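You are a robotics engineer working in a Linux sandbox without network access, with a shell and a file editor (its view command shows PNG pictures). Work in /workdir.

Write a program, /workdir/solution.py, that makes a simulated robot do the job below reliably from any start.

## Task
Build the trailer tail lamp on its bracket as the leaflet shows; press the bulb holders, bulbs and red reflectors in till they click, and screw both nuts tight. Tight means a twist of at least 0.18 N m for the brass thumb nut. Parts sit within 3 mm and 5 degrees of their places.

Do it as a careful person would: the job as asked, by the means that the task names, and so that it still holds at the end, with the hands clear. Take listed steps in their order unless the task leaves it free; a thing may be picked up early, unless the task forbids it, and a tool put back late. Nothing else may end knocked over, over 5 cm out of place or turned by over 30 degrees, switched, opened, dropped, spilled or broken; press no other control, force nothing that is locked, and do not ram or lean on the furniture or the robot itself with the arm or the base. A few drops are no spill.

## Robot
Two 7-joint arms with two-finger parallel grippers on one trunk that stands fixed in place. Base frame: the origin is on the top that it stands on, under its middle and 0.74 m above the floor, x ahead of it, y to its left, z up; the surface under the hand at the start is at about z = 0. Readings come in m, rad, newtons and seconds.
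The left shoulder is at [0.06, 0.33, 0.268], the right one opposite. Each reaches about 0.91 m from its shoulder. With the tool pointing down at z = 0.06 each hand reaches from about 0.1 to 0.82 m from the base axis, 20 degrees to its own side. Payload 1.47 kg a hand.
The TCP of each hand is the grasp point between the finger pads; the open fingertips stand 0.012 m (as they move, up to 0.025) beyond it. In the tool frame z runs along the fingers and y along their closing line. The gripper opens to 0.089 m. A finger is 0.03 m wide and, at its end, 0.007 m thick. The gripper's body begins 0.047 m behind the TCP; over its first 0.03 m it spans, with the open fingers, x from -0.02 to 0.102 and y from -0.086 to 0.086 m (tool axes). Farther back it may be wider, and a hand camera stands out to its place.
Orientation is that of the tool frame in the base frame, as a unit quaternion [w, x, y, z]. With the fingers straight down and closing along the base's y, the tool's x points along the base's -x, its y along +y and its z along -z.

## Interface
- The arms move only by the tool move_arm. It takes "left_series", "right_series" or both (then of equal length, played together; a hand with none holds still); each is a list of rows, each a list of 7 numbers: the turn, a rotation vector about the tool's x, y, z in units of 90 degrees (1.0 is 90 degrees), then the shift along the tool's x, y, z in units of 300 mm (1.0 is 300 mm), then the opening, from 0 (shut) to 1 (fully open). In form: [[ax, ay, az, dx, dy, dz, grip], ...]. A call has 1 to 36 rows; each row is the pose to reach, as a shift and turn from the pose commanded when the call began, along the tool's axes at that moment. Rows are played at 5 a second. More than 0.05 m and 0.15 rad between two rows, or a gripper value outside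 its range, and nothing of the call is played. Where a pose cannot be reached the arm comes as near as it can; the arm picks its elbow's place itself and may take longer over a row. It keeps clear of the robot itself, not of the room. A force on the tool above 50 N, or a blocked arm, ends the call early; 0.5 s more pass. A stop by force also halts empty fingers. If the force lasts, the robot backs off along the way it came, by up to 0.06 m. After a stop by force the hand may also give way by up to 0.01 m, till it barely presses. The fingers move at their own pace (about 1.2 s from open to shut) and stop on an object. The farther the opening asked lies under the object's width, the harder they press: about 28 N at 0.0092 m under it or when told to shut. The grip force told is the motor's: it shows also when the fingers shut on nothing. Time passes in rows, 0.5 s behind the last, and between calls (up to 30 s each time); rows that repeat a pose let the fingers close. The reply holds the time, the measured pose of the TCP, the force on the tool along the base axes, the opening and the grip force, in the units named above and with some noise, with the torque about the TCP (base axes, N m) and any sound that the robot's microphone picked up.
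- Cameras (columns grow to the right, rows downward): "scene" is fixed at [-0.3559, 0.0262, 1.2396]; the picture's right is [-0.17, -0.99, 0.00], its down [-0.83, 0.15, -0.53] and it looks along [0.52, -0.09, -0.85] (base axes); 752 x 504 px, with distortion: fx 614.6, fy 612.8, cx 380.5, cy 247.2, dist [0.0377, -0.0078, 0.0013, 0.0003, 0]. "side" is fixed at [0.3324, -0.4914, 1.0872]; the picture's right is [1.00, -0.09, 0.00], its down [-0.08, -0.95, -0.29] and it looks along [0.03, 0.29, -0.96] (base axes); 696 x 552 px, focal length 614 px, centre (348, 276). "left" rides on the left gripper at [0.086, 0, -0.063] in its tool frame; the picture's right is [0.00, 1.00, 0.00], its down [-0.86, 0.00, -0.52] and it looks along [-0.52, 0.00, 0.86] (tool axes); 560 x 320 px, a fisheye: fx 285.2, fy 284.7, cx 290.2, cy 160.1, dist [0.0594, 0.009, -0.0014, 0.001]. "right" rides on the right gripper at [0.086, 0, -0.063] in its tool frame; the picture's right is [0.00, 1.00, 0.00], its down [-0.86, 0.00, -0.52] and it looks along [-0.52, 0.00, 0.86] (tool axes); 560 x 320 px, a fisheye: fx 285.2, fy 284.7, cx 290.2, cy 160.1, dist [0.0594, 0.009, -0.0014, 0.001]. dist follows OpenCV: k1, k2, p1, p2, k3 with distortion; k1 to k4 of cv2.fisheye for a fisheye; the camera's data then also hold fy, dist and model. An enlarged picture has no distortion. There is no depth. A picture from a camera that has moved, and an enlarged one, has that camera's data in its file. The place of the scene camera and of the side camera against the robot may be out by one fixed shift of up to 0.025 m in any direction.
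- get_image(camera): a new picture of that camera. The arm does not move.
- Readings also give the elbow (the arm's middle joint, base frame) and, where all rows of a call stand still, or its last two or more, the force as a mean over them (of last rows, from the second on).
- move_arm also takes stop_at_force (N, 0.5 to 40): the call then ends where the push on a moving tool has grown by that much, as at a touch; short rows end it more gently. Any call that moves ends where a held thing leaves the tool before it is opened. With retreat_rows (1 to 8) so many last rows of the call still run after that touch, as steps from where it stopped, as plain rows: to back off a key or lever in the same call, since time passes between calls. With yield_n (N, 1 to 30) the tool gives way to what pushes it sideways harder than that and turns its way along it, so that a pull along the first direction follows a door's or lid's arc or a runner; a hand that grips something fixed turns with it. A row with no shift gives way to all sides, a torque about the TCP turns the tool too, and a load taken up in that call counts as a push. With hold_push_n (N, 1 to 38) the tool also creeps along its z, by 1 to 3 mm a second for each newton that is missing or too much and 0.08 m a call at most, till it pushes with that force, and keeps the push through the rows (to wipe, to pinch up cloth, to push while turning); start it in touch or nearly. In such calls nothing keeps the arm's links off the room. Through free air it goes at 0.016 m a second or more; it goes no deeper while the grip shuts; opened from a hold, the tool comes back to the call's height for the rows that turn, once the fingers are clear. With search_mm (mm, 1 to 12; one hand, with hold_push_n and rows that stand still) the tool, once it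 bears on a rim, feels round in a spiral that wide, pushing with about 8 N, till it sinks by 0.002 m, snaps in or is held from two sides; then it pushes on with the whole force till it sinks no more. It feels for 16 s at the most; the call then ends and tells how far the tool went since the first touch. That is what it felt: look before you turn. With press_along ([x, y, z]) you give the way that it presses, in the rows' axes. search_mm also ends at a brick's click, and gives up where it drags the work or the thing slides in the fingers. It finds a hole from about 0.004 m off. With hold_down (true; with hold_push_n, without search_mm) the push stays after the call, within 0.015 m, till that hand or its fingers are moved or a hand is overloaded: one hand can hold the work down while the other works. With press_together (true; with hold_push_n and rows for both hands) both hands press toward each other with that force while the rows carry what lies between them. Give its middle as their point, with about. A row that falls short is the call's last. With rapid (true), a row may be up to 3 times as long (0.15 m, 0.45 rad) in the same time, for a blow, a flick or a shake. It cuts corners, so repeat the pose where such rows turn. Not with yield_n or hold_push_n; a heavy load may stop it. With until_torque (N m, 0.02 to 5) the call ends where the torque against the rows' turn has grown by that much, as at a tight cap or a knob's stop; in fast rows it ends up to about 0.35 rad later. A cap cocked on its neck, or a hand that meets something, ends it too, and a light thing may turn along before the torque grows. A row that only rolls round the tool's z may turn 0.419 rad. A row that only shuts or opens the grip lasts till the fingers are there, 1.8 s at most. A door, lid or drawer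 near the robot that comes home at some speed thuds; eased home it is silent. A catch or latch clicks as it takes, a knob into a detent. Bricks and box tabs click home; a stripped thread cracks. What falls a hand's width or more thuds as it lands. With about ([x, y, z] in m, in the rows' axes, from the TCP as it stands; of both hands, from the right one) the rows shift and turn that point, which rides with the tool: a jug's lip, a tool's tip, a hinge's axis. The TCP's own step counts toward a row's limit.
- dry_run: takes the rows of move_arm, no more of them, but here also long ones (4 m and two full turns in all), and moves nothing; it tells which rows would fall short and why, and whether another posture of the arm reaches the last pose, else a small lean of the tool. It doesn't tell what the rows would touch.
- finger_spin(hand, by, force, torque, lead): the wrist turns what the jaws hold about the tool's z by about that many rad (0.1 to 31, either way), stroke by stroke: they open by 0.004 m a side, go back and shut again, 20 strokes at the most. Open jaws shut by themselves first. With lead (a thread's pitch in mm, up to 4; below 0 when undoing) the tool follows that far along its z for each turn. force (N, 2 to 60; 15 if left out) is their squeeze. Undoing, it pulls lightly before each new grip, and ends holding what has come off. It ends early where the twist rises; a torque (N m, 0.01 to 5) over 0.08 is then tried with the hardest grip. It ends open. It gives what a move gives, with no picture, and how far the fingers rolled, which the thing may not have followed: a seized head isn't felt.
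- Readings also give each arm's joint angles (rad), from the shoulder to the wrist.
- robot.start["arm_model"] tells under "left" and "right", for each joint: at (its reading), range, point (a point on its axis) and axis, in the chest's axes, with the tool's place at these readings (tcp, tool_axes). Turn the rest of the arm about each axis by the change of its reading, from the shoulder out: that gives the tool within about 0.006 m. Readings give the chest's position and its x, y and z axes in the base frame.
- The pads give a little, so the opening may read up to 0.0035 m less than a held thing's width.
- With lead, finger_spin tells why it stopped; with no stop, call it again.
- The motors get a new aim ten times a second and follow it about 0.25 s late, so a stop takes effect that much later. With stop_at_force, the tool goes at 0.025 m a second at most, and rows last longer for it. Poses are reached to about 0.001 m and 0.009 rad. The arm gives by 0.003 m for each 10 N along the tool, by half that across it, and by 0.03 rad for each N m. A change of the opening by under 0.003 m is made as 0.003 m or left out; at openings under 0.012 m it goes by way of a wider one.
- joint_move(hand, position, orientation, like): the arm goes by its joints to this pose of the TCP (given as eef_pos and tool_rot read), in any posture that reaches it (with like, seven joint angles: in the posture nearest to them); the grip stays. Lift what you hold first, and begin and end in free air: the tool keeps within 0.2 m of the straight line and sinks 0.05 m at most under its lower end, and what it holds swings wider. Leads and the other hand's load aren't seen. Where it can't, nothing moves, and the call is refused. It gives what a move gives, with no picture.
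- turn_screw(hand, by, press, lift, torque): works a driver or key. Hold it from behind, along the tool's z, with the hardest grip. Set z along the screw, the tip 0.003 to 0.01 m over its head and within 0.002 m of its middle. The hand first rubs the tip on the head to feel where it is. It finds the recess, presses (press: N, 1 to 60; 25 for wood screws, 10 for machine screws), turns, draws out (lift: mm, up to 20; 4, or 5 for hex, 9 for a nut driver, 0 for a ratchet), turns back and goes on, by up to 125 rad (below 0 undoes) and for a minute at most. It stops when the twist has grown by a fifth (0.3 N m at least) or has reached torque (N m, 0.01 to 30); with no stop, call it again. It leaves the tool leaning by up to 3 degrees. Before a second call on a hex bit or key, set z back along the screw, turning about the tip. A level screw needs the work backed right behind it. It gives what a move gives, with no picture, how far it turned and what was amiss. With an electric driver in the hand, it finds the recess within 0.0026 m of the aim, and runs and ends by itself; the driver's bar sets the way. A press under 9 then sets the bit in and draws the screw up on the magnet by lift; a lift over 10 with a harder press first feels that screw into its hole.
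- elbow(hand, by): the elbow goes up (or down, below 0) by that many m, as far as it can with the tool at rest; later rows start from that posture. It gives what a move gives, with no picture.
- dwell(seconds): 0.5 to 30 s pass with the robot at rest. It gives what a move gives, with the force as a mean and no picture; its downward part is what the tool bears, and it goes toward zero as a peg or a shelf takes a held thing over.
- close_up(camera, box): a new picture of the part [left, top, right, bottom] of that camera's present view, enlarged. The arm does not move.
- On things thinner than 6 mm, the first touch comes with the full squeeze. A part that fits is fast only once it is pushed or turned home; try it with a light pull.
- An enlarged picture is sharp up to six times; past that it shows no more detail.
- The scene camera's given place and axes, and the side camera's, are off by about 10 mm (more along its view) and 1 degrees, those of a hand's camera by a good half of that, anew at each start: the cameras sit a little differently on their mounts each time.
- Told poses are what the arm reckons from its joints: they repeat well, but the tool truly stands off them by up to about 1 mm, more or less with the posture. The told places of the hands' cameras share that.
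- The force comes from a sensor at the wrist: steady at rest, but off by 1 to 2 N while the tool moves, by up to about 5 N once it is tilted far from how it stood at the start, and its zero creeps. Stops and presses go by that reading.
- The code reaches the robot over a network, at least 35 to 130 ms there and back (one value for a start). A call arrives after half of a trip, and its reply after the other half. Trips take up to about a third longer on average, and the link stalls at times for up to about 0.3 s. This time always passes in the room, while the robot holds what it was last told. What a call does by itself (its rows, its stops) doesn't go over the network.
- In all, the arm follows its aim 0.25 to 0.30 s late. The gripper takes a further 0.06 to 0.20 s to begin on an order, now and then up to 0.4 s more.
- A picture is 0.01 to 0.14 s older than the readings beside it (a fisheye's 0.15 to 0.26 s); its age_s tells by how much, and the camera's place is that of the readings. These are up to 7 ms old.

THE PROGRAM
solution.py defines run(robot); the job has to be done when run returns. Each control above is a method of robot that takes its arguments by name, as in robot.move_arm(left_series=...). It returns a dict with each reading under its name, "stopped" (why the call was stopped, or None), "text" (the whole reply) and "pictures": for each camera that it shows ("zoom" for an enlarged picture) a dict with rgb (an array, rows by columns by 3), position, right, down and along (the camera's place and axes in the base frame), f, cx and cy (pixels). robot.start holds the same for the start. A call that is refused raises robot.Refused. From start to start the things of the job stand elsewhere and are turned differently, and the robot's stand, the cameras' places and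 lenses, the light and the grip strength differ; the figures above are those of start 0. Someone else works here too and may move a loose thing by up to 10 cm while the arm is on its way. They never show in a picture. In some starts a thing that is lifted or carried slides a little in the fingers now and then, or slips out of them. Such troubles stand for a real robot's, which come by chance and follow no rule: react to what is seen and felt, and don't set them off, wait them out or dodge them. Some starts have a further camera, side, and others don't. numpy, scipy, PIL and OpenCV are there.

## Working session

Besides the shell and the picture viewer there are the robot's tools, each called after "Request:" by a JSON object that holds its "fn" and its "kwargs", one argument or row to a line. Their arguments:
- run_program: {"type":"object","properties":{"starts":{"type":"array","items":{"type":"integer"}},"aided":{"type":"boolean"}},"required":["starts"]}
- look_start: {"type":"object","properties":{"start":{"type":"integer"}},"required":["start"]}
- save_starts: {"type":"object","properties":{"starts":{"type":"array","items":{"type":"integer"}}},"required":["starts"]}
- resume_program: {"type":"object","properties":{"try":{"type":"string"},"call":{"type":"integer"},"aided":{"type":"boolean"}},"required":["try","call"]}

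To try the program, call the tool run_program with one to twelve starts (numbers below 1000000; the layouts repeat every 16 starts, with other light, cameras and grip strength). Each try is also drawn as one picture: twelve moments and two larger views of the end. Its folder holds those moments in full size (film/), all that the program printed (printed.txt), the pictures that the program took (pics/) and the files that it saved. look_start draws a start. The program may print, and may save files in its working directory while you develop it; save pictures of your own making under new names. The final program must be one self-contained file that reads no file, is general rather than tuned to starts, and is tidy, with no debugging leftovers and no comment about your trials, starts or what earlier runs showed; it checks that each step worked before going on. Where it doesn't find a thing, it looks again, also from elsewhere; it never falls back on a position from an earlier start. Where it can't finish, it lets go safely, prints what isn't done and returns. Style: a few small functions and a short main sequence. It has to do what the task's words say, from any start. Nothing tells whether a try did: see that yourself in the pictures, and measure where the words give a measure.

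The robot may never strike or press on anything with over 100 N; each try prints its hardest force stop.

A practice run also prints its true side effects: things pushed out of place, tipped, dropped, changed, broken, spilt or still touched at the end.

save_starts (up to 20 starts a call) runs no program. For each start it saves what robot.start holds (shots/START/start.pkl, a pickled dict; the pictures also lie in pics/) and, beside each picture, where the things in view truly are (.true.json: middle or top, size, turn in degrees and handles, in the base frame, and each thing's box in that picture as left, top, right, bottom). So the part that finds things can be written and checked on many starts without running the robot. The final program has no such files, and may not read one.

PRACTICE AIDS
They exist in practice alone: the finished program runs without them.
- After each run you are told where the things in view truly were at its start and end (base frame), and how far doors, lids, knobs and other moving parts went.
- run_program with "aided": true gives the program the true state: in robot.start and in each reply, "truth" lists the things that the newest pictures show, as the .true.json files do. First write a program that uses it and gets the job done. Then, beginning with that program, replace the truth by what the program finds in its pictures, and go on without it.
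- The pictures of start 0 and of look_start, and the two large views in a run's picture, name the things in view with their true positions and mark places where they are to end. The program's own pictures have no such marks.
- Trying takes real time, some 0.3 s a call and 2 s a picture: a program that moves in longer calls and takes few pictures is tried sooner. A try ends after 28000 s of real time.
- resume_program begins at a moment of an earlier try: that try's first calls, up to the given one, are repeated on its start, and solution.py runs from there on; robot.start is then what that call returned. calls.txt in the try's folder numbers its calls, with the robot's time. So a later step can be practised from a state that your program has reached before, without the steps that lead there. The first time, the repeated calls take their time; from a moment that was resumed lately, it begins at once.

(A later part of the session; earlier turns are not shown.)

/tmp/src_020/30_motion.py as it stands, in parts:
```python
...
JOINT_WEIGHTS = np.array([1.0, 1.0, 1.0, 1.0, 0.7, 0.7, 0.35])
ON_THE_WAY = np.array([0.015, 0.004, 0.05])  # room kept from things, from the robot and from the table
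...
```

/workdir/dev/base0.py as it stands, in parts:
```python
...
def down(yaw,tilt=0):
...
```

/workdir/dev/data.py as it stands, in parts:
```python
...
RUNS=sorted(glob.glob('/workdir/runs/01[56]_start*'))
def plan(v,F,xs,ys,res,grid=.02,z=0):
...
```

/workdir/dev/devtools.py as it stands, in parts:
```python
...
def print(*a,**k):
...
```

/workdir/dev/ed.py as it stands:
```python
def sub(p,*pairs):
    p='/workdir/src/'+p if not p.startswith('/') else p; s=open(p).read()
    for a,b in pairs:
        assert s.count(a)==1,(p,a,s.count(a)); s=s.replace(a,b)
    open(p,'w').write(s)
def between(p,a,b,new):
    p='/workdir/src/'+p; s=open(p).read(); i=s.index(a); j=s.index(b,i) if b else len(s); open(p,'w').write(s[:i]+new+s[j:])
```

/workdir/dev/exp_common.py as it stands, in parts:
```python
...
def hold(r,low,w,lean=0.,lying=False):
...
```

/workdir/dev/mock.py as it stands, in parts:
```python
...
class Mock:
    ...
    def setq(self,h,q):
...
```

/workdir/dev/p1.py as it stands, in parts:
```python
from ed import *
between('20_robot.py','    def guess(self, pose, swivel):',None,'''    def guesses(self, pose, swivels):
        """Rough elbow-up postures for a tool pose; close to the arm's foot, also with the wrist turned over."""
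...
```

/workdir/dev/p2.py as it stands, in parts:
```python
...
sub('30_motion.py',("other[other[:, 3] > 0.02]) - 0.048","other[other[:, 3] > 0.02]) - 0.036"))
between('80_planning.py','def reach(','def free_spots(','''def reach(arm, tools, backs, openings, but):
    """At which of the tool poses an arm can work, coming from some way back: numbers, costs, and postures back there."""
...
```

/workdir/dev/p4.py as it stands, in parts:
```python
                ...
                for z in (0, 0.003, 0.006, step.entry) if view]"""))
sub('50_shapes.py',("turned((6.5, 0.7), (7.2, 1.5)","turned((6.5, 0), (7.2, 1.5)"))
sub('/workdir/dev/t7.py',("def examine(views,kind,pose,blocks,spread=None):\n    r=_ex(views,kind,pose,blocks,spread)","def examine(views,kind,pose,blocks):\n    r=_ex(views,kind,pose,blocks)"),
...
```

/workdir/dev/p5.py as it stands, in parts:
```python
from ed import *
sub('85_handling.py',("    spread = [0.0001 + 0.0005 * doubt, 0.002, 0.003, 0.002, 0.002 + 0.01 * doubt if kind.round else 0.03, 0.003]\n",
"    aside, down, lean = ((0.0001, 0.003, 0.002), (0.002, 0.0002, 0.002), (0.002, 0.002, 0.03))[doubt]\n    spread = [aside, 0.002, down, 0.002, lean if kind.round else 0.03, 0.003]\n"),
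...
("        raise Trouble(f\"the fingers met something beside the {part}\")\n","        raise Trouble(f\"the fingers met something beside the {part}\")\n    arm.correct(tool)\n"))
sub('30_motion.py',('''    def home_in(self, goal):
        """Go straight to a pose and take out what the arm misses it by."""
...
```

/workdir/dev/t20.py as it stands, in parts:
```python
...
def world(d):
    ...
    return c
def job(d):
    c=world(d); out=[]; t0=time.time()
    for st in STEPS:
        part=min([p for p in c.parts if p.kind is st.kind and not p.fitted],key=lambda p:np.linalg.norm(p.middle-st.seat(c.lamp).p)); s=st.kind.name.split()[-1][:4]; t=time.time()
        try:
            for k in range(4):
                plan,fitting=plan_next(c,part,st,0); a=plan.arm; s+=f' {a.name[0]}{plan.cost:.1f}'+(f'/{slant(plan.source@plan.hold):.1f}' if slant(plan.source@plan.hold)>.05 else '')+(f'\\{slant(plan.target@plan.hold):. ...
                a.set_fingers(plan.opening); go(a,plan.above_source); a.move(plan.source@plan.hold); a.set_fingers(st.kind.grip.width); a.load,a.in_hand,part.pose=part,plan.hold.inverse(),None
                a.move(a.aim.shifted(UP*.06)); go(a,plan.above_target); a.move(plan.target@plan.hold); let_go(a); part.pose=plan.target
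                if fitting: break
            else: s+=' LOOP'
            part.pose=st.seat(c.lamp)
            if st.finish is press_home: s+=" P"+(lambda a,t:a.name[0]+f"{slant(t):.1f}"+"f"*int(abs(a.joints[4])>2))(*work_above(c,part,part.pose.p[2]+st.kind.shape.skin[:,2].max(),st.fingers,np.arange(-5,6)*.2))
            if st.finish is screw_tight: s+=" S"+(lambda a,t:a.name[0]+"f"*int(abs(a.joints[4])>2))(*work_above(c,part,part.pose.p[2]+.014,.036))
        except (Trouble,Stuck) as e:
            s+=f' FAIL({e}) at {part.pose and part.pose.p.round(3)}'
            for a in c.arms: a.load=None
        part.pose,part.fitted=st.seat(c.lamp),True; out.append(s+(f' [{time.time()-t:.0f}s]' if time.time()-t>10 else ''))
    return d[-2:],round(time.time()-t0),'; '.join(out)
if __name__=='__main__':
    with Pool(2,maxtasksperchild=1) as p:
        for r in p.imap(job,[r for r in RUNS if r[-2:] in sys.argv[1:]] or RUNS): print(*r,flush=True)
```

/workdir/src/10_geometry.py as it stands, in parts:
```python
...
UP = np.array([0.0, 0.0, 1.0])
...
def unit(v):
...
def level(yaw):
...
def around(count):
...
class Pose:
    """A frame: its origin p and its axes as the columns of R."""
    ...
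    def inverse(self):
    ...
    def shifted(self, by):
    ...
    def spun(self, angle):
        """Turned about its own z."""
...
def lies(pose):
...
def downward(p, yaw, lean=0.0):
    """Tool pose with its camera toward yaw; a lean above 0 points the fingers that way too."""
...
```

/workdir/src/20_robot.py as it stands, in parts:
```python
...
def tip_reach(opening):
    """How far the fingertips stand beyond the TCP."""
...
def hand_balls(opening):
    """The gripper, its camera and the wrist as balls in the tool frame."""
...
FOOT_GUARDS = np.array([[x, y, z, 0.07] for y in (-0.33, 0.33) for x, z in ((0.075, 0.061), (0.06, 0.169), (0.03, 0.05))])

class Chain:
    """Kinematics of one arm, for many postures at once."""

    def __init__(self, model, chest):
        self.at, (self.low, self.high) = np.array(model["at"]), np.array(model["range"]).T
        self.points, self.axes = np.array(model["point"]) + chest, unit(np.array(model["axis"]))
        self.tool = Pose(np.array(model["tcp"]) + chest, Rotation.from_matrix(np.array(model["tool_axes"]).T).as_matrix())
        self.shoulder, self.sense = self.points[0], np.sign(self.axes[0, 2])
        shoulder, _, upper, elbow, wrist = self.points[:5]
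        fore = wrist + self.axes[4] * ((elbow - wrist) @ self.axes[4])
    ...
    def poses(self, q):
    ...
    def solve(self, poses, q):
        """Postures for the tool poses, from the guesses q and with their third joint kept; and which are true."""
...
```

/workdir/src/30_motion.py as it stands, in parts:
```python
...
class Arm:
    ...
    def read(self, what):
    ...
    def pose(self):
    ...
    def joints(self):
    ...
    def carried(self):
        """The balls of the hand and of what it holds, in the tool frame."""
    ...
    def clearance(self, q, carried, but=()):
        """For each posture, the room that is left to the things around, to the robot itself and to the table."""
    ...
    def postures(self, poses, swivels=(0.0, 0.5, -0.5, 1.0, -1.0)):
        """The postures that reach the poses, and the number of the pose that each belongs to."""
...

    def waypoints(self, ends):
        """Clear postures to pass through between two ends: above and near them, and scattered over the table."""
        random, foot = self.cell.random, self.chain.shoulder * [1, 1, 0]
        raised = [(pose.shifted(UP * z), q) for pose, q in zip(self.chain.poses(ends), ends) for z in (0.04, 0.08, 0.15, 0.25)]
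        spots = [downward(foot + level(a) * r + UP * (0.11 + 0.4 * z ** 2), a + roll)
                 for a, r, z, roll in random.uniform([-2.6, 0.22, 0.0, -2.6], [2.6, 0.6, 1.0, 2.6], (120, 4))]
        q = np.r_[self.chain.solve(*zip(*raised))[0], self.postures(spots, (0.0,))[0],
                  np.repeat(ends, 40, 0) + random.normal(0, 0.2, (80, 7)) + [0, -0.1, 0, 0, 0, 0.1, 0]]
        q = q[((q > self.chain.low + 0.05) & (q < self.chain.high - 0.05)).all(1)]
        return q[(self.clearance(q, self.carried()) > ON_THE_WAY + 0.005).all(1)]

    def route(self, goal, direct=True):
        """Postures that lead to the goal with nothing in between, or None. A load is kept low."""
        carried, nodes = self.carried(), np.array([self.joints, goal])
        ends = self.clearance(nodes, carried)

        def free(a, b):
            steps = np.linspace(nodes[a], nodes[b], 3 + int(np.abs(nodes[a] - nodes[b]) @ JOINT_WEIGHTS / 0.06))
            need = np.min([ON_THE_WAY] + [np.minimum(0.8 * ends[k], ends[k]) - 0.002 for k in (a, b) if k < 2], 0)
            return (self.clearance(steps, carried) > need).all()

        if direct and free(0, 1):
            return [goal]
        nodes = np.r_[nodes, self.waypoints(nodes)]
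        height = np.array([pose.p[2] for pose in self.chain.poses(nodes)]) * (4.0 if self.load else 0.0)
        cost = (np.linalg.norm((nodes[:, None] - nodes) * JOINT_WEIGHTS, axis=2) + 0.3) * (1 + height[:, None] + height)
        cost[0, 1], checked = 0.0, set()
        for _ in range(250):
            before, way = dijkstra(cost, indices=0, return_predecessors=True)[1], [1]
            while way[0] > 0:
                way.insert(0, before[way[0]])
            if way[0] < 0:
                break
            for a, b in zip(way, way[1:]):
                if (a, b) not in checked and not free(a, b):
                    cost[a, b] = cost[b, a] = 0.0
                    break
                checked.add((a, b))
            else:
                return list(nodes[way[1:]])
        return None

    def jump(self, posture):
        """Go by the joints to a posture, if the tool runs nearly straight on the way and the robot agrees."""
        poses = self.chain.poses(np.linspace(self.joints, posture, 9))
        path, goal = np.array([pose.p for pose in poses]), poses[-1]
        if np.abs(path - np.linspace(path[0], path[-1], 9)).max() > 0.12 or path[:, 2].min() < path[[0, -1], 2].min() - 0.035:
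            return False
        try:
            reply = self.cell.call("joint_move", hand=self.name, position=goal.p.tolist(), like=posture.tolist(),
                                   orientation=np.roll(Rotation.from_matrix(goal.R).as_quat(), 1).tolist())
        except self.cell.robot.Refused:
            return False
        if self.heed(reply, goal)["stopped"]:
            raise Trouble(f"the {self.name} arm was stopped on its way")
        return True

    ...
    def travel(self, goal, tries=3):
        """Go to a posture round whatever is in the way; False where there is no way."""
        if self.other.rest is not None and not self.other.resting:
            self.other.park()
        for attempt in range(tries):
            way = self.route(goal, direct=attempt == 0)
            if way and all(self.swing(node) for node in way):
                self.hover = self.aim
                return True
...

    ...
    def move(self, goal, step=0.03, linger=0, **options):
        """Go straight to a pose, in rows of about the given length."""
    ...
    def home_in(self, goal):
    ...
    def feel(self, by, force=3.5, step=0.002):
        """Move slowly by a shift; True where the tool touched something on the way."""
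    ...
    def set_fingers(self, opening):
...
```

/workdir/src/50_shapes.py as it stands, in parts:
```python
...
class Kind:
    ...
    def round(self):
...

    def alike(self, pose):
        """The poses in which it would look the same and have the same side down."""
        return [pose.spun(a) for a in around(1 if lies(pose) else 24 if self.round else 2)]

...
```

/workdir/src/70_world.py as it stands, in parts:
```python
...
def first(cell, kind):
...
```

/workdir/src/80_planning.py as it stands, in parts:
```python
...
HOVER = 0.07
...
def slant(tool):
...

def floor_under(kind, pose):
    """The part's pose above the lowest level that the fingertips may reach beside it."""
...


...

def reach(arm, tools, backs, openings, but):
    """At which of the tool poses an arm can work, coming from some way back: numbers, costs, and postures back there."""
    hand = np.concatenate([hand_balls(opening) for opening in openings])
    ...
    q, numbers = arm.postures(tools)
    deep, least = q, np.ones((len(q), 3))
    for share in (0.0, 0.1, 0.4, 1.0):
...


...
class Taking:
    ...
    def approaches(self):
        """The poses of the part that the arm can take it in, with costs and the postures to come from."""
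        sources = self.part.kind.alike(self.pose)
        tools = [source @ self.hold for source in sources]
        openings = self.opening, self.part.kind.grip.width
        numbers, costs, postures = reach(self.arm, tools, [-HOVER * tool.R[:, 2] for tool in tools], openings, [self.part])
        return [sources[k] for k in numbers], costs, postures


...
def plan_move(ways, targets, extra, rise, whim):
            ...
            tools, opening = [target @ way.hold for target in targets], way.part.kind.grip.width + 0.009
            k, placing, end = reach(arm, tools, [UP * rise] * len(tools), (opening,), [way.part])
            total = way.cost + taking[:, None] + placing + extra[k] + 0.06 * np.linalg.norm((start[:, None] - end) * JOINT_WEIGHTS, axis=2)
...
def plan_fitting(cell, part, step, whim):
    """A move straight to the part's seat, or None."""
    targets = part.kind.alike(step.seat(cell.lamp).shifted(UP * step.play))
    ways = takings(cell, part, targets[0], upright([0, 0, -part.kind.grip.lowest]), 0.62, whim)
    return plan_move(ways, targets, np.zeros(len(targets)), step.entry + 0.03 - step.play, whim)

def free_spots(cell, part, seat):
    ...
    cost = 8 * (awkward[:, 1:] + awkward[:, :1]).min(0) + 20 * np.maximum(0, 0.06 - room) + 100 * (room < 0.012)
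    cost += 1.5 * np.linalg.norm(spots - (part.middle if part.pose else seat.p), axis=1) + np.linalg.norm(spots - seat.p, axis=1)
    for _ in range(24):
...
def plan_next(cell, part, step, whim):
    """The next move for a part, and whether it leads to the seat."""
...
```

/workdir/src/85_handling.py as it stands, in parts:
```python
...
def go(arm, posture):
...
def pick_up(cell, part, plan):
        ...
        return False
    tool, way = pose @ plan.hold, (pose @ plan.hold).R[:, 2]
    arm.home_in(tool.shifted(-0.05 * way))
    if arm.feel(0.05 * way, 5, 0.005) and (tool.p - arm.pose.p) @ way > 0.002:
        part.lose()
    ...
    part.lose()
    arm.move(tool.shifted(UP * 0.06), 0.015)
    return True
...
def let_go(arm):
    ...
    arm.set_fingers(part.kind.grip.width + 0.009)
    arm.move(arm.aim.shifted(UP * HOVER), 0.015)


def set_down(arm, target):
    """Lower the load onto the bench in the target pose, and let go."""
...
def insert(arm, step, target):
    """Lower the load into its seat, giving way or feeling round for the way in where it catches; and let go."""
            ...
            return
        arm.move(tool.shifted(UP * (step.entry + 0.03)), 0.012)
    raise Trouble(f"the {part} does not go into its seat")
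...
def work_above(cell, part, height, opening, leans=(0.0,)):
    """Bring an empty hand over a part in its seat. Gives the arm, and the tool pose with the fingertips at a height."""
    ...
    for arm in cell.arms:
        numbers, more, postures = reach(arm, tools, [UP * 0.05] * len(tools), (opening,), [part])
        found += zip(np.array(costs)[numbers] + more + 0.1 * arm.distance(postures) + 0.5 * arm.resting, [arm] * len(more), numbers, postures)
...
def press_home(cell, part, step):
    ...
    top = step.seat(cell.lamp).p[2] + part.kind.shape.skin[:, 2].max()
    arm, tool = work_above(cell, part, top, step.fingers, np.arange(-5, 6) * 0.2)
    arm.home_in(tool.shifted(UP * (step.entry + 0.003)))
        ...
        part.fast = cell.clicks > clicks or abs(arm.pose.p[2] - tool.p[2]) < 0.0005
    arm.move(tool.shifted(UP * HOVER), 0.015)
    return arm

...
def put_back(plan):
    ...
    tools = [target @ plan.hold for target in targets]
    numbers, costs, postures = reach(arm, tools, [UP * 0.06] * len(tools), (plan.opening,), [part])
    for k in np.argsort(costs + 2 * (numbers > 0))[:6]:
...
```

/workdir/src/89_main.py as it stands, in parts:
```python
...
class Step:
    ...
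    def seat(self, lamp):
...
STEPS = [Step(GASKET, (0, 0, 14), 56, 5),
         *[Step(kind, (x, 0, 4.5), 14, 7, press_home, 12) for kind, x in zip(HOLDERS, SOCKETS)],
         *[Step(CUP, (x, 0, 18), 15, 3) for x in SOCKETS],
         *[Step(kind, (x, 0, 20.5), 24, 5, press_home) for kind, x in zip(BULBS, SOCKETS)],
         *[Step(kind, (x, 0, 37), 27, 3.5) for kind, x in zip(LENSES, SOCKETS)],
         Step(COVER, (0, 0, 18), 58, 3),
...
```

```bash
cd /workdir/dev && export OMP_NUM_THREADS=1 OPENBLAS_NUM_THREADS=1 && python3 - <<'EOF'
from ed import *
sub('20_robot.py',('''class Chain:
    """Kinematics''','''def raised(pose, height):
    """A pose lifted by a height: straight up, or slanting away from an arm's foot that is close by."""
    away = min((pose.p - FOOT_GUARDS[:, :3]) * [1, 1, 0], key=np.linalg.norm)
    return pose.shifted(height * (UP + 0.25 * unit(away) * (np.linalg.norm(away) < 0.11)))


class Chain:
    """Kinematics'''))
sub('30_motion.py',('''        raised = [(pose.shifted(UP * z), q) for''','''        above = [(raised(pose, z), q) for'''),('self.chain.solve(*zip(*raised))','self.chain.solve(*zip(*above))'))
sub('50_shapes.py',('''    def alike(self, pose):
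        """The poses in which it would look the same and have the same side down."""
        return [pose.spun(a) for a in around(1 if lies(pose) else 24 if self.round else 2)]''','''    def alike(self, pose, count):
        """The poses in which it would look the same and have the same side down; so many for a round thing."""
        return [pose.spun(a) for a in around(1 if lies(pose) else count if self.round else 2)]'''))
sub('80_planning.py',('''def reach(arm, tools, backs, openings, but):
    """At which of the tool poses an arm can work, coming from some way back: numbers, costs, and postures back there."""''','''def reach(arm, tools, back, openings, but):
    """At which of the tool poses an arm can work, coming from back(tool): numbers, costs, and postures back there."""'''),
('''    deep, least = q, np.ones((len(q), 3))''','''    deep, least, backs = q, np.ones((len(q), 3)), [back(tool).p - tool.p for tool in tools]'''),
('sources = self.part.kind.alike(self.pose)','sources = self.part.kind.alike(self.pose, 24)'),
('''reach(self.arm, tools, [-HOVER * tool.R[:, 2] for tool in tools], openings, [self.part])''','''reach(self.arm, tools, lambda tool: backed(tool, HOVER), openings, [self.part])'''),
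('reach(arm, tools, [UP * rise] * len(tools), (opening,), [way.part])','reach(arm, tools, lambda tool: raised(tool, rise), (opening,), [way.part])'),
('part.kind.alike(step.seat(cell.lamp).shifted(UP * step.play))','part.kind.alike(step.seat(cell.lamp).shifted(UP * step.play), 48)'),
('step.entry + 0.03 - step.play, whim)','max(step.entry + 0.025, 0.055), whim)'),
('''def floor_under(''','''def backed(tool, way):
    """A tool pose drawn back along the fingers."""
    return raised(tool, way) if slant(tool) < 0.1 else tool.shifted(-way * tool.R[:, 2])


def floor_under('''))
sub('85_handling.py',('''    tool, way = pose @ plan.hold, (pose @ plan.hold).R[:, 2]
    arm.home_in(tool.shifted(-0.05 * way))
    if arm.feel(0.05 * way, 5, 0.005) and (tool.p - arm.pose.p) @ way > 0.002:''','''    tool = pose @ plan.hold
    arm.home_in(backed(tool, 0.05))
    if arm.feel(tool.p - backed(tool, 0.05).p, 5, 0.005) and (tool.p - arm.pose.p) @ tool.R[:, 2] > 0.002:'''),
('arm.move(tool.shifted(UP * 0.06), 0.015)','arm.move(raised(tool, 0.06), 0.015)'),
('''    arm.move(arm.aim.shifted(UP * HOVER), 0.015)


def set_down''','''    arm.move(raised(arm.aim, HOVER), 0.015)


def set_down'''),
('arm.move(tool.shifted(UP * (step.entry + 0.03)), 0.012)','''arm.move(tool.shifted(UP * step.entry), 0.012)
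        arm.move(arm.hover)'''),
('reach(arm, tools, [UP * 0.05] * len(tools), (opening,), [part])','reach(arm, tools, lambda tool: raised(tool, 0.05), (opening,), [part])'),
('''    arm.move(tool.shifted(UP * HOVER), 0.015)
    return arm''','''    arm.move(raised(tool, HOVER), 0.015)
    return arm'''),
('''    arm.move(arm.aim.shifted(UP * HOVER), 0.015)
    return arm''','''    arm.move(raised(arm.aim, HOVER), 0.015)
    return arm'''),
('reach(arm, tools, [UP * 0.06] * len(tools), (plan.opening,), [part])','reach(arm, tools, lambda tool: raised(tool, 0.06), (plan.opening,), [part])'))
s=open('t20.py').read()
s=s.replace("a.move(a.aim.shifted(UP*.06))","a.move(raised(a.aim,.06))").replace("out.append(s+(f' [{time.time()-t:.0f}s]' if time.time()-t>10 else ''))","out.append(s+(f' [{time.time()-t:.0f}s]' if time.time()-t>10 else '')); print(d[-2:],out[-1],file=sys.stderr,flush=True)")
open('t20.py','w').write(s)
EOF
(timeout 560 python3 t20.py 38 t1 2>/tmp/err.txt; tail -3 /tmp/err.txt)
```

```text
   mock: falls short [ 0.2205 -0.2494  0.1235]
   mock: falls short [ 0.2205 -0.2494  0.1235]
   mock: falls short [ 0.1801 -0.375   0.1075]
t1 142 gask l0.6/0.2\0.2; hold l1.0/0.2\0.2 Pl0.0; hold l0.5 Pl0.0; hold l0.7/0.2\0.2 Pr0.0f; cup r1.0/0.2\0.2; cup r0.9; cup r0.8; bulb r2.1/0.8\0.8 l0.4 Pl0.0 [13s]; bulb l4.0/0.5\1.2 l0.8/0.2\0.2 Pl0.0 [12s]; bulb l2.7/1.0\0.6 FAIL(the left arm finds no way) at [-0.056  0.064  0.009] [23s]; lens r1.3/0.2\0.2; lens r4.4/0.6\0.6; lens r1.0/0.2\0.2; cove r1.5/0.2\0.2; wash r0.4/0.2\0.2; wash r0.9/0.2\0.2; nut l0.4 Sl; nut l0.8/0.2\0.2 Srf; refl r3.1/0.4\0.4 Pl0.0; refl l4.1/0.4\0.4 FAIL(no arm can work above the reflector) at [ 0.154 -0.369  0.004] [28s]
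   mock: falls short [ 0.1793 -0.3758  0.1074]
38 156 gask l0.6/0.2\0.2; hold l0.1 Pl0.0; hold l0.6 Pl0.0; hold l0.7/0.2\0.2 Pr0.0f; cup l0.3; cup r1.1; cup r0.9; bulb r2.4/0.6\1.0 FAIL(the right arm finds no way) at None [44s]; bulb r3.1/0.6\1.0 FAIL(the right arm finds no way) at [ 0.005 -0.14   0.01 ] [21s]; bulb l3.9/0.8\0.8 l0.9/0.2\0.2 Pr0.0f [14s]; lens r1.0/0.2\0.2; lens l1.8/0.4\0.4 [11s]; lens r1.4/0.2\0.2; cove r3.2/0.2\0.2; wash r0.3/0.2\0.2; wash r0.9/0.2\0.2; nut r0.7/0.2\0.2 Sl; nut l1.4/0.2\0.2 Srf; refl r1.4/0.2\0.2 Pl0.0; refl l4.1/0.4\0.4 FAIL(no arm can work above the reflector) at [ 0.154 -0.37   0.004] [25s]
38 refl r1.4/0.2\0.2 Pl0.0
t1 refl l4.1/0.4\0.4 FAIL(no arm can work above the reflector) at [ 0.154 -0.369  0.004] [28s]
38 refl l4.1/0.4\0.4 FAIL(no arm can work above the reflector) at [ 0.154 -0.37   0.004] [25s]
```

```bash
cd /workdir/dev && export OMP_NUM_THREADS=1 OPENBLAS_NUM_THREADS=1 && cat > t41.py <<'EOF'
exec(open('t20.py').read().split('def job')[0])
d=[r for r in RUNS if r.endswith('38')][0]; c=world(d)
for st in STEPS:
    part=[p for p in c.parts if p.kind is st.kind and not p.fitted][0]; part.pose,part.fitted=st.seat(c.lamp),True
out=[]
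for opening in (0,.016):
 hb=hand_balls(opening); hb[hb[:,3]>.01,3]+=.004
 for lean in np.arange(-6,7)*.2:
  for off in (0,.005,.01):
    tools=[]
    for yaw in around(48):
        t=downward([0,0,0],yaw,lean); tools.append(t.shifted([*part.pose.p[:2],.0182]-t@[-(.014-off)*np.sign(lean+1e-9),0,tip_reach(opening)]))
    for a in c.arms:
        q,k=a.postures(tools)
        if not len(q): continue
        room=a.clearance(q,hb,[part])[:,:2]
        for z in (.01,.025,.05):
            q2,ok=a.chain.solve([raised(tools[j],z) for j in k],q); room=np.minimum(room,a.clearance(q2,hb,[part])[:,:2]-~ok[:,None])
        i=np.argmax(room.min(1)); out.append((room[i].min(),f'{a.name} w{opening*1000:.0f} lean{lean:.1f} off{off*1000:.0f} yaw{np.degrees(around(48)[k[i]]):.0f} {(room[i]*1000).round(1)} n{len(set(k[(room>[.0003,.001]).all(1)]))} q{q[i].round(1)}'))
for s,t in sorted(out,reverse=True)[:24]: print(t)
EOF
timeout 500 python3 t41.py 2>&1 | cut -c1-170
```

```text
right w0 lean1.2 off0 yaw90 [ 7.  12.1] n3 q[-2.4  0.7  1.   2.7 -0.2  1.3 -2.5]
right w0 lean-1.2 off0 yaw270 [ 7.  12.1] n3 q[-0.7  0.4 -0.5  2.6  0.5  1.4 -0.1]
right w16 lean1.2 off0 yaw90 [8.  5.6] n3 q[-2.4  0.7  1.   2.7 -0.2  1.3 -2.5]
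right w16 lean-1.2 off0 yaw270 [8.  5.6] n3 q[-0.7  0.4 -0.5  2.6  0.5  1.4 -0.1]
right w16 lean-1.0 off5 yaw270 [5.  4.8] n3 q[-2.3  0.2  1.   2.8  0.1  1.2  0.3]
right w0 lean-1.0 off0 yaw270 [4.5 5.6] n1 q[-2.2  0.2  1.   2.8  0.2  1.2  0.2]
right w16 lean-1.2 off5 yaw262 [4.3 5.8] n4 q[-2.6  0.8  1.   2.7 -0.2  1.3  0.6]
right w16 lean1.2 off5 yaw82 [4.3 5.8] n4 q[-2.6  0.8  1.   2.7 -0.2  1.3 -2.5]
left w16 lean-0.4 off10 yaw7 [6.1 4. ] n2 q[ 1.1  1.2  0.5  0.8 -0.1  1.2  1.5]
left w0 lean-0.4 off10 yaw7 [4.  7.9] n2 q[ 1.1  1.2  0.5  0.8 -0.1  1.2  1.5]
left w0 lean-0.4 off5 yaw7 [4.5 3.7] n1 q[ 1.1  1.2  0.5  0.8 -0.1  1.2  1.5]
right w0 lean-1.0 off5 yaw270 [3.2 8.2] n2 q[-0.1  0.2 -1.   2.8  0.5  1.3 -0.1]
right w16 lean-1.0 off10 yaw262 [2.8 5.5] n3 q[-1.3  0.1  0.   2.8  0.4  1.2  0.1]
right w16 lean-1.0 off0 yaw270 [5.5 2.4] n2 q[-1.2  0.1  0.   2.8  0.3  1.2  0.1]
right w0 lean-1.2 off5 yaw262 [2.4 7.4] n4 q[-0.8  0.4 -0.5  2.7  0.5  1.4 -0.1]
right w0 lean1.2 off5 yaw82 [2.4 7.4] n4 q[-2.6  0.8  1.   2.7 -0.2  1.3 -2.5]
right w16 lean1.2 off10 yaw75 [1.8 3.8] n5 q[-2.7  0.8  1.   2.7 -0.3  1.3 -2.4]
right w16 lean-1.2 off10 yaw255 [1.8 3.8] n5 q[-2.7  0.8  1.   2.7 -0.3  1.3  0.7]
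right w16 lean-0.8 off0 yaw278 [1.4 0.2] n0 q[-2.  -0.3  1.   2.9  0.5  1.2 -0. ]
right w16 lean-0.8 off10 yaw278 [0.  6.3] n0 q[-1.1 -0.1  0.   2.9  0.3  1.1  0.1]
right w16 lean-0.8 off5 yaw278 [-0.   3.1] n0 q[-2.  -0.2  1.   2.9  0.5  1.2 -0. ]
left w16 lean-0.4 off5 yaw7 [ 5.2 -0.4] n0 q[ 1.   1.4  1.   0.8 -0.6  1.3  1.6]
left w0 lean-0.4 off0 yaw7 [ 4.5 -0.4] n0 q[ 1.   1.4  1.   0.8 -0.6  1.3  1.6]
right w0 lean-1.0 off10 yaw262 [-0.9  2.8] n0 q[-2.4  0.2  1.   2.8  0.2  1.1  0.3]
```

```bash
cd /workdir/dev && export OMP_NUM_THREADS=1 OPENBLAS_NUM_THREADS=1 && python3 - <<'EOF'
from ed import *
sub('85_handling.py',('np.arange(-5, 6) * 0.2','np.arange(-3, 7) * 0.2'),
('''    arm.move(raised(arm.aim, HOVER), 0.015)


def set_down''','''    arm.move(arm.hover or raised(arm.aim, HOVER), 0.015)


def set_down'''),
('''    arm.move(raised(tool, HOVER), 0.015)
    return arm''','''    arm.move(arm.hover, 0.015)
    return arm'''),
('''    arm.move(raised(arm.aim, HOVER), 0.015)
    return arm''','''    arm.move(Pose(arm.hover.p, arm.aim.R), 0.015)
    return arm'''))
sub('/workdir/dev/t20.py',('np.arange(-5,6)*.2','np.arange(-3,7)*.2'))
EOF
cat > t42.py <<'EOF'
exec(open('t20.py').read().split('def job')[0])
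def probe(a,q):
    N=np.array([a.joints,q]); car=a.carried(); E=a.clearance(N,car); W=a.waypoints(N); print('  ends',(E*1000).round().tolist(),len(W),N.round(2),[p.p.round(3) for p in a.chain.poses(N)])
    for k in(0,1):
        need=np.min([ON_THE_WAY,np.minimum(.8*E[k],E[k])-.002],0); R=np.array([a.clearance(np.linspace(N[k],w,3+int(np.abs(N[k]-w)@JOINT_WEIGHTS/.06)),car).min(0) for w in W]); ok=(R>need).all(1)
        print('  end',k,'free to',ok.sum(),'each',(R>need).sum(0),'dists',np.sort(np.linalg.norm((W[ok]-N[k])*JOINT_WEIGHTS,axis=1)).round(1)[[0,-1]] if ok.any() else '')
for tag,n in(('38',7),('38',8),('t1',9)):
    c=world([r for r in RUNS if r.endswith(tag)][0])
    for st in STEPS[:n]:
        p=min([p for p in c.parts if p.kind is st.kind and not p.fitted],key=lambda p:np.linalg.norm(p.middle-st.seat(c.lamp).p)); p.pose,p.fitted=st.seat(c.lamp),True
    st=STEPS[n]; part=first(c,st.kind); plan,f=plan_next(c,part,st,0); a=plan.arm; print(tag,n,a.name,f,plan.source.p,plan.target.p); a.set_fingers(plan.opening)
    t=time.time(); r=a.route(plan.above_source); print(' to source',r and len(r),time.time()-t)
    if not r: probe(a,plan.above_source)
    c.robot.setq(a.name,plan.above_source); c.reading=dict(c.robot.r); a.aim=a.pose
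    a.move(plan.source@plan.hold); a.set_fingers(st.kind.grip.width); a.load,a.in_hand,part.pose=part,plan.hold.inverse(),None; a.move(raised(a.aim,.06))
    t=time.time(); r=a.route(plan.above_target); print(' to target',r and len(r),time.time()-t)
    if not r: probe(a,plan.above_target)
EOF
timeout 500 python3 t42.py 2>&1 | cut -c1-220
```

```text
38 7 left False [ 0.0781 -0.1172  0.0099] [-0.1103 -0.09   -0.    ]
 to source 1 0.030969619750976562
 to target None 12.186561107635498
  ends [[54.0, 31.0, 58.0], [87.0, 21.0, 58.0]] 117 [[ 1.22  0.14  0.    2.37  0.89  0.82  0.93]
 [ 2.33  0.67  0.    1.66 -0.65  1.61  2.59]] [array([ 0.112, -0.103,  0.091]), array([-0.132, -0.09 ,  0.096])]
  end 0 free to 76 each [101  92 115] dists [0.1 3.9]
  end 1 free to 19 each [92 23 88] dists [0.1 2.1]
38 8 right False [ 0.005  -0.1397  0.0098] [-0.0503 -0.13   -0.    ]
 to source None 6.625828266143799
  ends [[100.0, 83.0, 206.0], [58.0, 11.0, 62.0]] 145 [[-0.5  -0.5   0.    1.3   0.    1.7   0.  ]
 [ 2.3  -0.04  0.    2.54 -0.26  1.2  -0.28]] [array([ 0.328, -0.477,  0.692]), array([-0.066, -0.11 ,  0.089])]
  end 0 free to 131 each [144 132 145] dists [0.2 2.6]
  end 1 free to 11 each [106  11 145] dists [0.1 1.2]
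 to target 2 0.21477293968200684
t1 9 left False [-0.0556  0.0641  0.009 ] [-0.109   0.0909  0.    ]
 to source None 8.41035509109497
  ends [[100.0, 83.0, 206.0], [58.0, 28.0, 42.0]] 154 [[-0.5  -0.5   0.    1.3   0.    1.7   0.  ]
 [ 2.62  0.48  0.    2.07 -0.5   1.49  2.81]] [array([0.328, 0.477, 0.692]), array([-0.157,  0.073,  0.067])]
  end 0 free to 126 each [152 128 154] dists [0.2 2.6]
  end 1 free to 22 each [135  22 150] dists [0.1 2. ]
 to target 1 0.022333621978759766
```

```bash
cd /workdir/dev && export OMP_NUM_THREADS=1 OPENBLAS_NUM_THREADS=1 && python3 - <<'EOF'
from ed import *
between('30_motion.py','    def waypoints(','    def jump(','''    def waypoints(self, ends):
        """Clear postures to pass through between two ends: above and round them, between them and over the table."""
        random, foot = self.cell.random, self.chain.shoulder * [1, 1, 0]
        shifts = np.r_[np.outer([0.04, 0.08, 0.15, 0.25], UP), random.uniform([-0.1, -0.15, -0.03], [0.25, 0.15, 0.15], (40, 3))]
        near = [(pose.shifted(shift), q) for pose, q in zip(self.chain.poses(ends), ends) for shift in shifts]
        spots = [downward(foot + level(a) * r + UP * (0.11 + 0.4 * z ** 2), a + roll)
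                 for a, r, z, roll in random.uniform([-2.6, 0.22, 0.0, -2.6], [2.6, 0.6, 1.0, 2.6], (80, 4))]
        between = ends[0] + np.outer(np.clip(random.uniform(-0.5, 1.5, 140), 0, 1), ends[1] - ends[0])
        q = np.r_[self.chain.solve(*zip(*near))[0], self.postures(spots, (0.0,))[0],
                  between + random.normal(0, 0.25, between.shape) + [0, -0.1, 0, 0, 0, 0.1, 0]]
        q = q[((q > self.chain.low + 0.05) & (q < self.chain.high - 0.05)).all(1)]
        return q[(self.clearance(q, self.carried()) > ON_THE_WAY + 0.005).all(1)]

    def route(self, goal):
        """Postures that lead to the goal with nothing in between, or None. A load is kept low."""
        carried, nodes = self.carried(), np.array([self.joints, goal])
        ends = self.clearance(nodes, carried)

        @lru_cache(None)
        def free(a, b):
            steps = np.linspace(nodes[a], nodes[b], 3 + int(np.abs(nodes[a] - nodes[b]) @ JOINT_WEIGHTS / 0.06))
            need = np.min([ON_THE_WAY] + [np.minimum(0.8 * ends[k], ends[k]) - 0.002 for k in (a, b) if k < 2], 0)
            return (self.clearance(steps, carried) > need).all()

        if free(0, 1):
            return [goal]
        nodes = np.r_[nodes, self.waypoints(nodes)]
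        height = np.array([pose.p[2] for pose in self.chain.poses(nodes)]) * (4.0 if self.load else 0.0)
        apart = np.linalg.norm((nodes[:, None] - nodes) * JOINT_WEIGHTS, axis=2)
        near = np.argsort(np.argsort(apart)) < np.where(np.arange(len(nodes)) < 2, 40, 16)[:, None]
        cost = (near | near.T) * (apart + 0.1) * (1 + height[:, None] + height)
        while True:
            before, way = dijkstra(cost, indices=0, return_predecessors=True)[1], [1]
            while way[0] > 0:
                way.insert(0, before[way[0]])
            if way[0] < 0:
                return None
            blocked = [(a, b) for a, b in zip(way, way[1:]) if not free(a, b)]
            for a, b in blocked:
                cost[a, b] = cost[b, a] = 0.0
            if not blocked:
                legs = [0]
                while legs[-1] != 1:
                    legs.append(next(b for b in way[::-1] if free(legs[-1], b)))
                return list(nodes[legs[1:]])

''')
sub('30_motion.py',('''        for attempt in range(tries):
            way = self.route(goal, direct=attempt == 0)''','''        for _ in range(tries):
            way = self.route(goal)'''))
sub('80_planning.py',("    cost += 1.5 * np","    cost += 10 * np.maximum(0, 0.2 - spots[:, 0]) + 1.5 * np"))
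s=open('t42.py').read().replace("    if not r: probe(a,plan.above_source)","    print([ (lambda r:r and len(r))(a.route(plan.above_source)) for _ in range(3)])").replace("    if not r: probe(a,plan.above_target)","")
open('t42.py','w').write(s)
EOF
timeout 500 python3 t42.py 2>&1 | cut -c1-220
```

```text
38 7 right False [ 0.0781 -0.1172  0.0099] [ 0.2498  0.07   -0.    ]
 to source 1 0.025342702865600586
[1, 1, 1]
 to target 1 0.04338240623474121
38 8 right False [ 0.005  -0.1397  0.0098] [ 0.2498  0.07   -0.    ]
 to source 3 1.062302589416504
[3, 3, 2]
 to target 2 2.1551175117492676
t1 9 right False [-0.0556  0.0641  0.009 ] [0.371  0.1104 0.    ]
 to source None 1.5231945514678955
[None, None, 4]
 to target None 2.854606866836548
```

```bash
cd /workdir/dev && export OMP_NUM_THREADS=1 OPENBLAS_NUM_THREADS=1 && python3 - <<'EOF'
s=open('t20.py').read()
i=s.index('def job'); j=s.index("if __name__")
s=s[:i]+'''def job(d):
    c=world(d); out=[]; t0=time.time()
    for st in STEPS:
        part=min([p for p in c.parts if p.kind is st.kind and not p.fitted],key=lambda p:np.linalg.norm(p.middle-st.seat(c.lamp).p)); s=st.kind.name.split()[-1][:4]; t=time.time(); whim=0; note=False
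        try:
            for k in range(6):
                plan,fitting=plan_next(c,part,st,whim); a=plan.arm; s+=f' {a.name[0]}{plan.cost:.1f}'+(f'/{slant(plan.source@plan.hold):.1f}' if slant(plan.source@plan.hold)>.05 else '')+(f'\\\\{slant(plan.target@plan.hold):.1f}' if slant(plan.target@plan.hold)>.05 else '')
                note|=plan.cost>3.5
                try:
                    a.set_fingers(plan.opening); go(a,plan.above_source); a.move(plan.source@plan.hold); a.set_fingers(st.kind.grip.width); a.load,a.in_hand,part.pose=part,plan.hold.inverse(),None
                    a.move(raised(a.aim,.06)); go(a,plan.above_target); a.move(plan.target@plan.hold); let_go(a); part.pose=plan.target
                except Trouble as e: s+=' NOWAY'+'+'*bool(a.load); a.load=None; part.pose=plan.source; whim+=.3; note=True; continue
                if fitting: break
            else: s+=' LOOP'; note=True
            part.pose=st.seat(c.lamp)
            if st.finish is press_home: a,T=work_above(c,part,part.pose.p[2]+st.kind.shape.skin[:,2].max(),st.fingers,np.arange(-3,7)*.2); s+=f" P{a.name[0]}{slant(T):.1f}"; note|=slant(T)>.3
            if st.finish is screw_tight: a,T=work_above(c,part,part.pose.p[2]+.014,.036); s+=f" S{a.name[0]}"+"f"*int(abs(a.joints[4])>2)
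        except (Trouble,Stuck) as e:
            s+=f' FAIL({e}) at {part.pose and part.pose.p.round(3)}'; note=True
            for a in c.arms: a.load=None
        part.pose,part.fitted=st.seat(c.lamp),True
        if note: out.append(s+(f' [{time.time()-t:.0f}s]' if time.time()-t>20 else ''))
    return d[-2:],round(time.time()-t0),'; '.join(out)
'''+s[j:]
open('t20.py','w').write(s)
EOF
timeout 1500 python3 t20.py > /tmp/t20.txt 2>&1; grep -v "mock: falls" /tmp/t20.txt; grep -c "mock: falls" /tmp/t20.txt
```

```text
Still running in the background as job /tmp/bash_jobs.1000/a3edd4bd591b (pid 7067).
```

```bash
cat /tmp/t20.txt | grep -v "mock: falls" | head -150; cd /workdir; wc -l src/*.py dev/devtools.py
```

```text
t0 86 
t1 129 bulb l4.5/0.5\1.2 l0.5 Pl0.0; lens r4.4/0.6\0.6; refl l4.1/0.4\0.4 Pr1.2 [32s]
34 80 
35 76 bulb FAIL(no arm can take the red bulb from where it lies) at [0.867 0.169 0.009]
36 73 
37 78 
38 129 bulb r3.7/0.6\1.0 r0.8 Pr0.0; bulb l3.9/0.8\0.8 l0.9/0.2\0.2 Pr0.0; refl l4.1/0.4\0.4 Pr1.2 [31s]
39 75 
41 86 bulb r4.7/1.0\0.6 l0.4 Pl0.0
43 133 bulb l3.7/0.4\1.2 l0.1 Pl0.0
44 74 bulb l4.7/0.4\1.2 l0.2 Pl0.0
45 104 bulb l5.3/0.5\1.2 l0.1 Pl0.0
46 74 
47 73 
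  166 src/10_geometry.py
  112 src/20_robot.py
  247 src/30_motion.py
  118 src/40_looking.py
  227 src/50_shapes.py
  117 src/60_seeing.py
  204 src/70_world.py
  178 src/80_planning.py
  200 src/85_handling.py
   83 src/89_main.py
  118 dev/devtools.py
 1770 total
```

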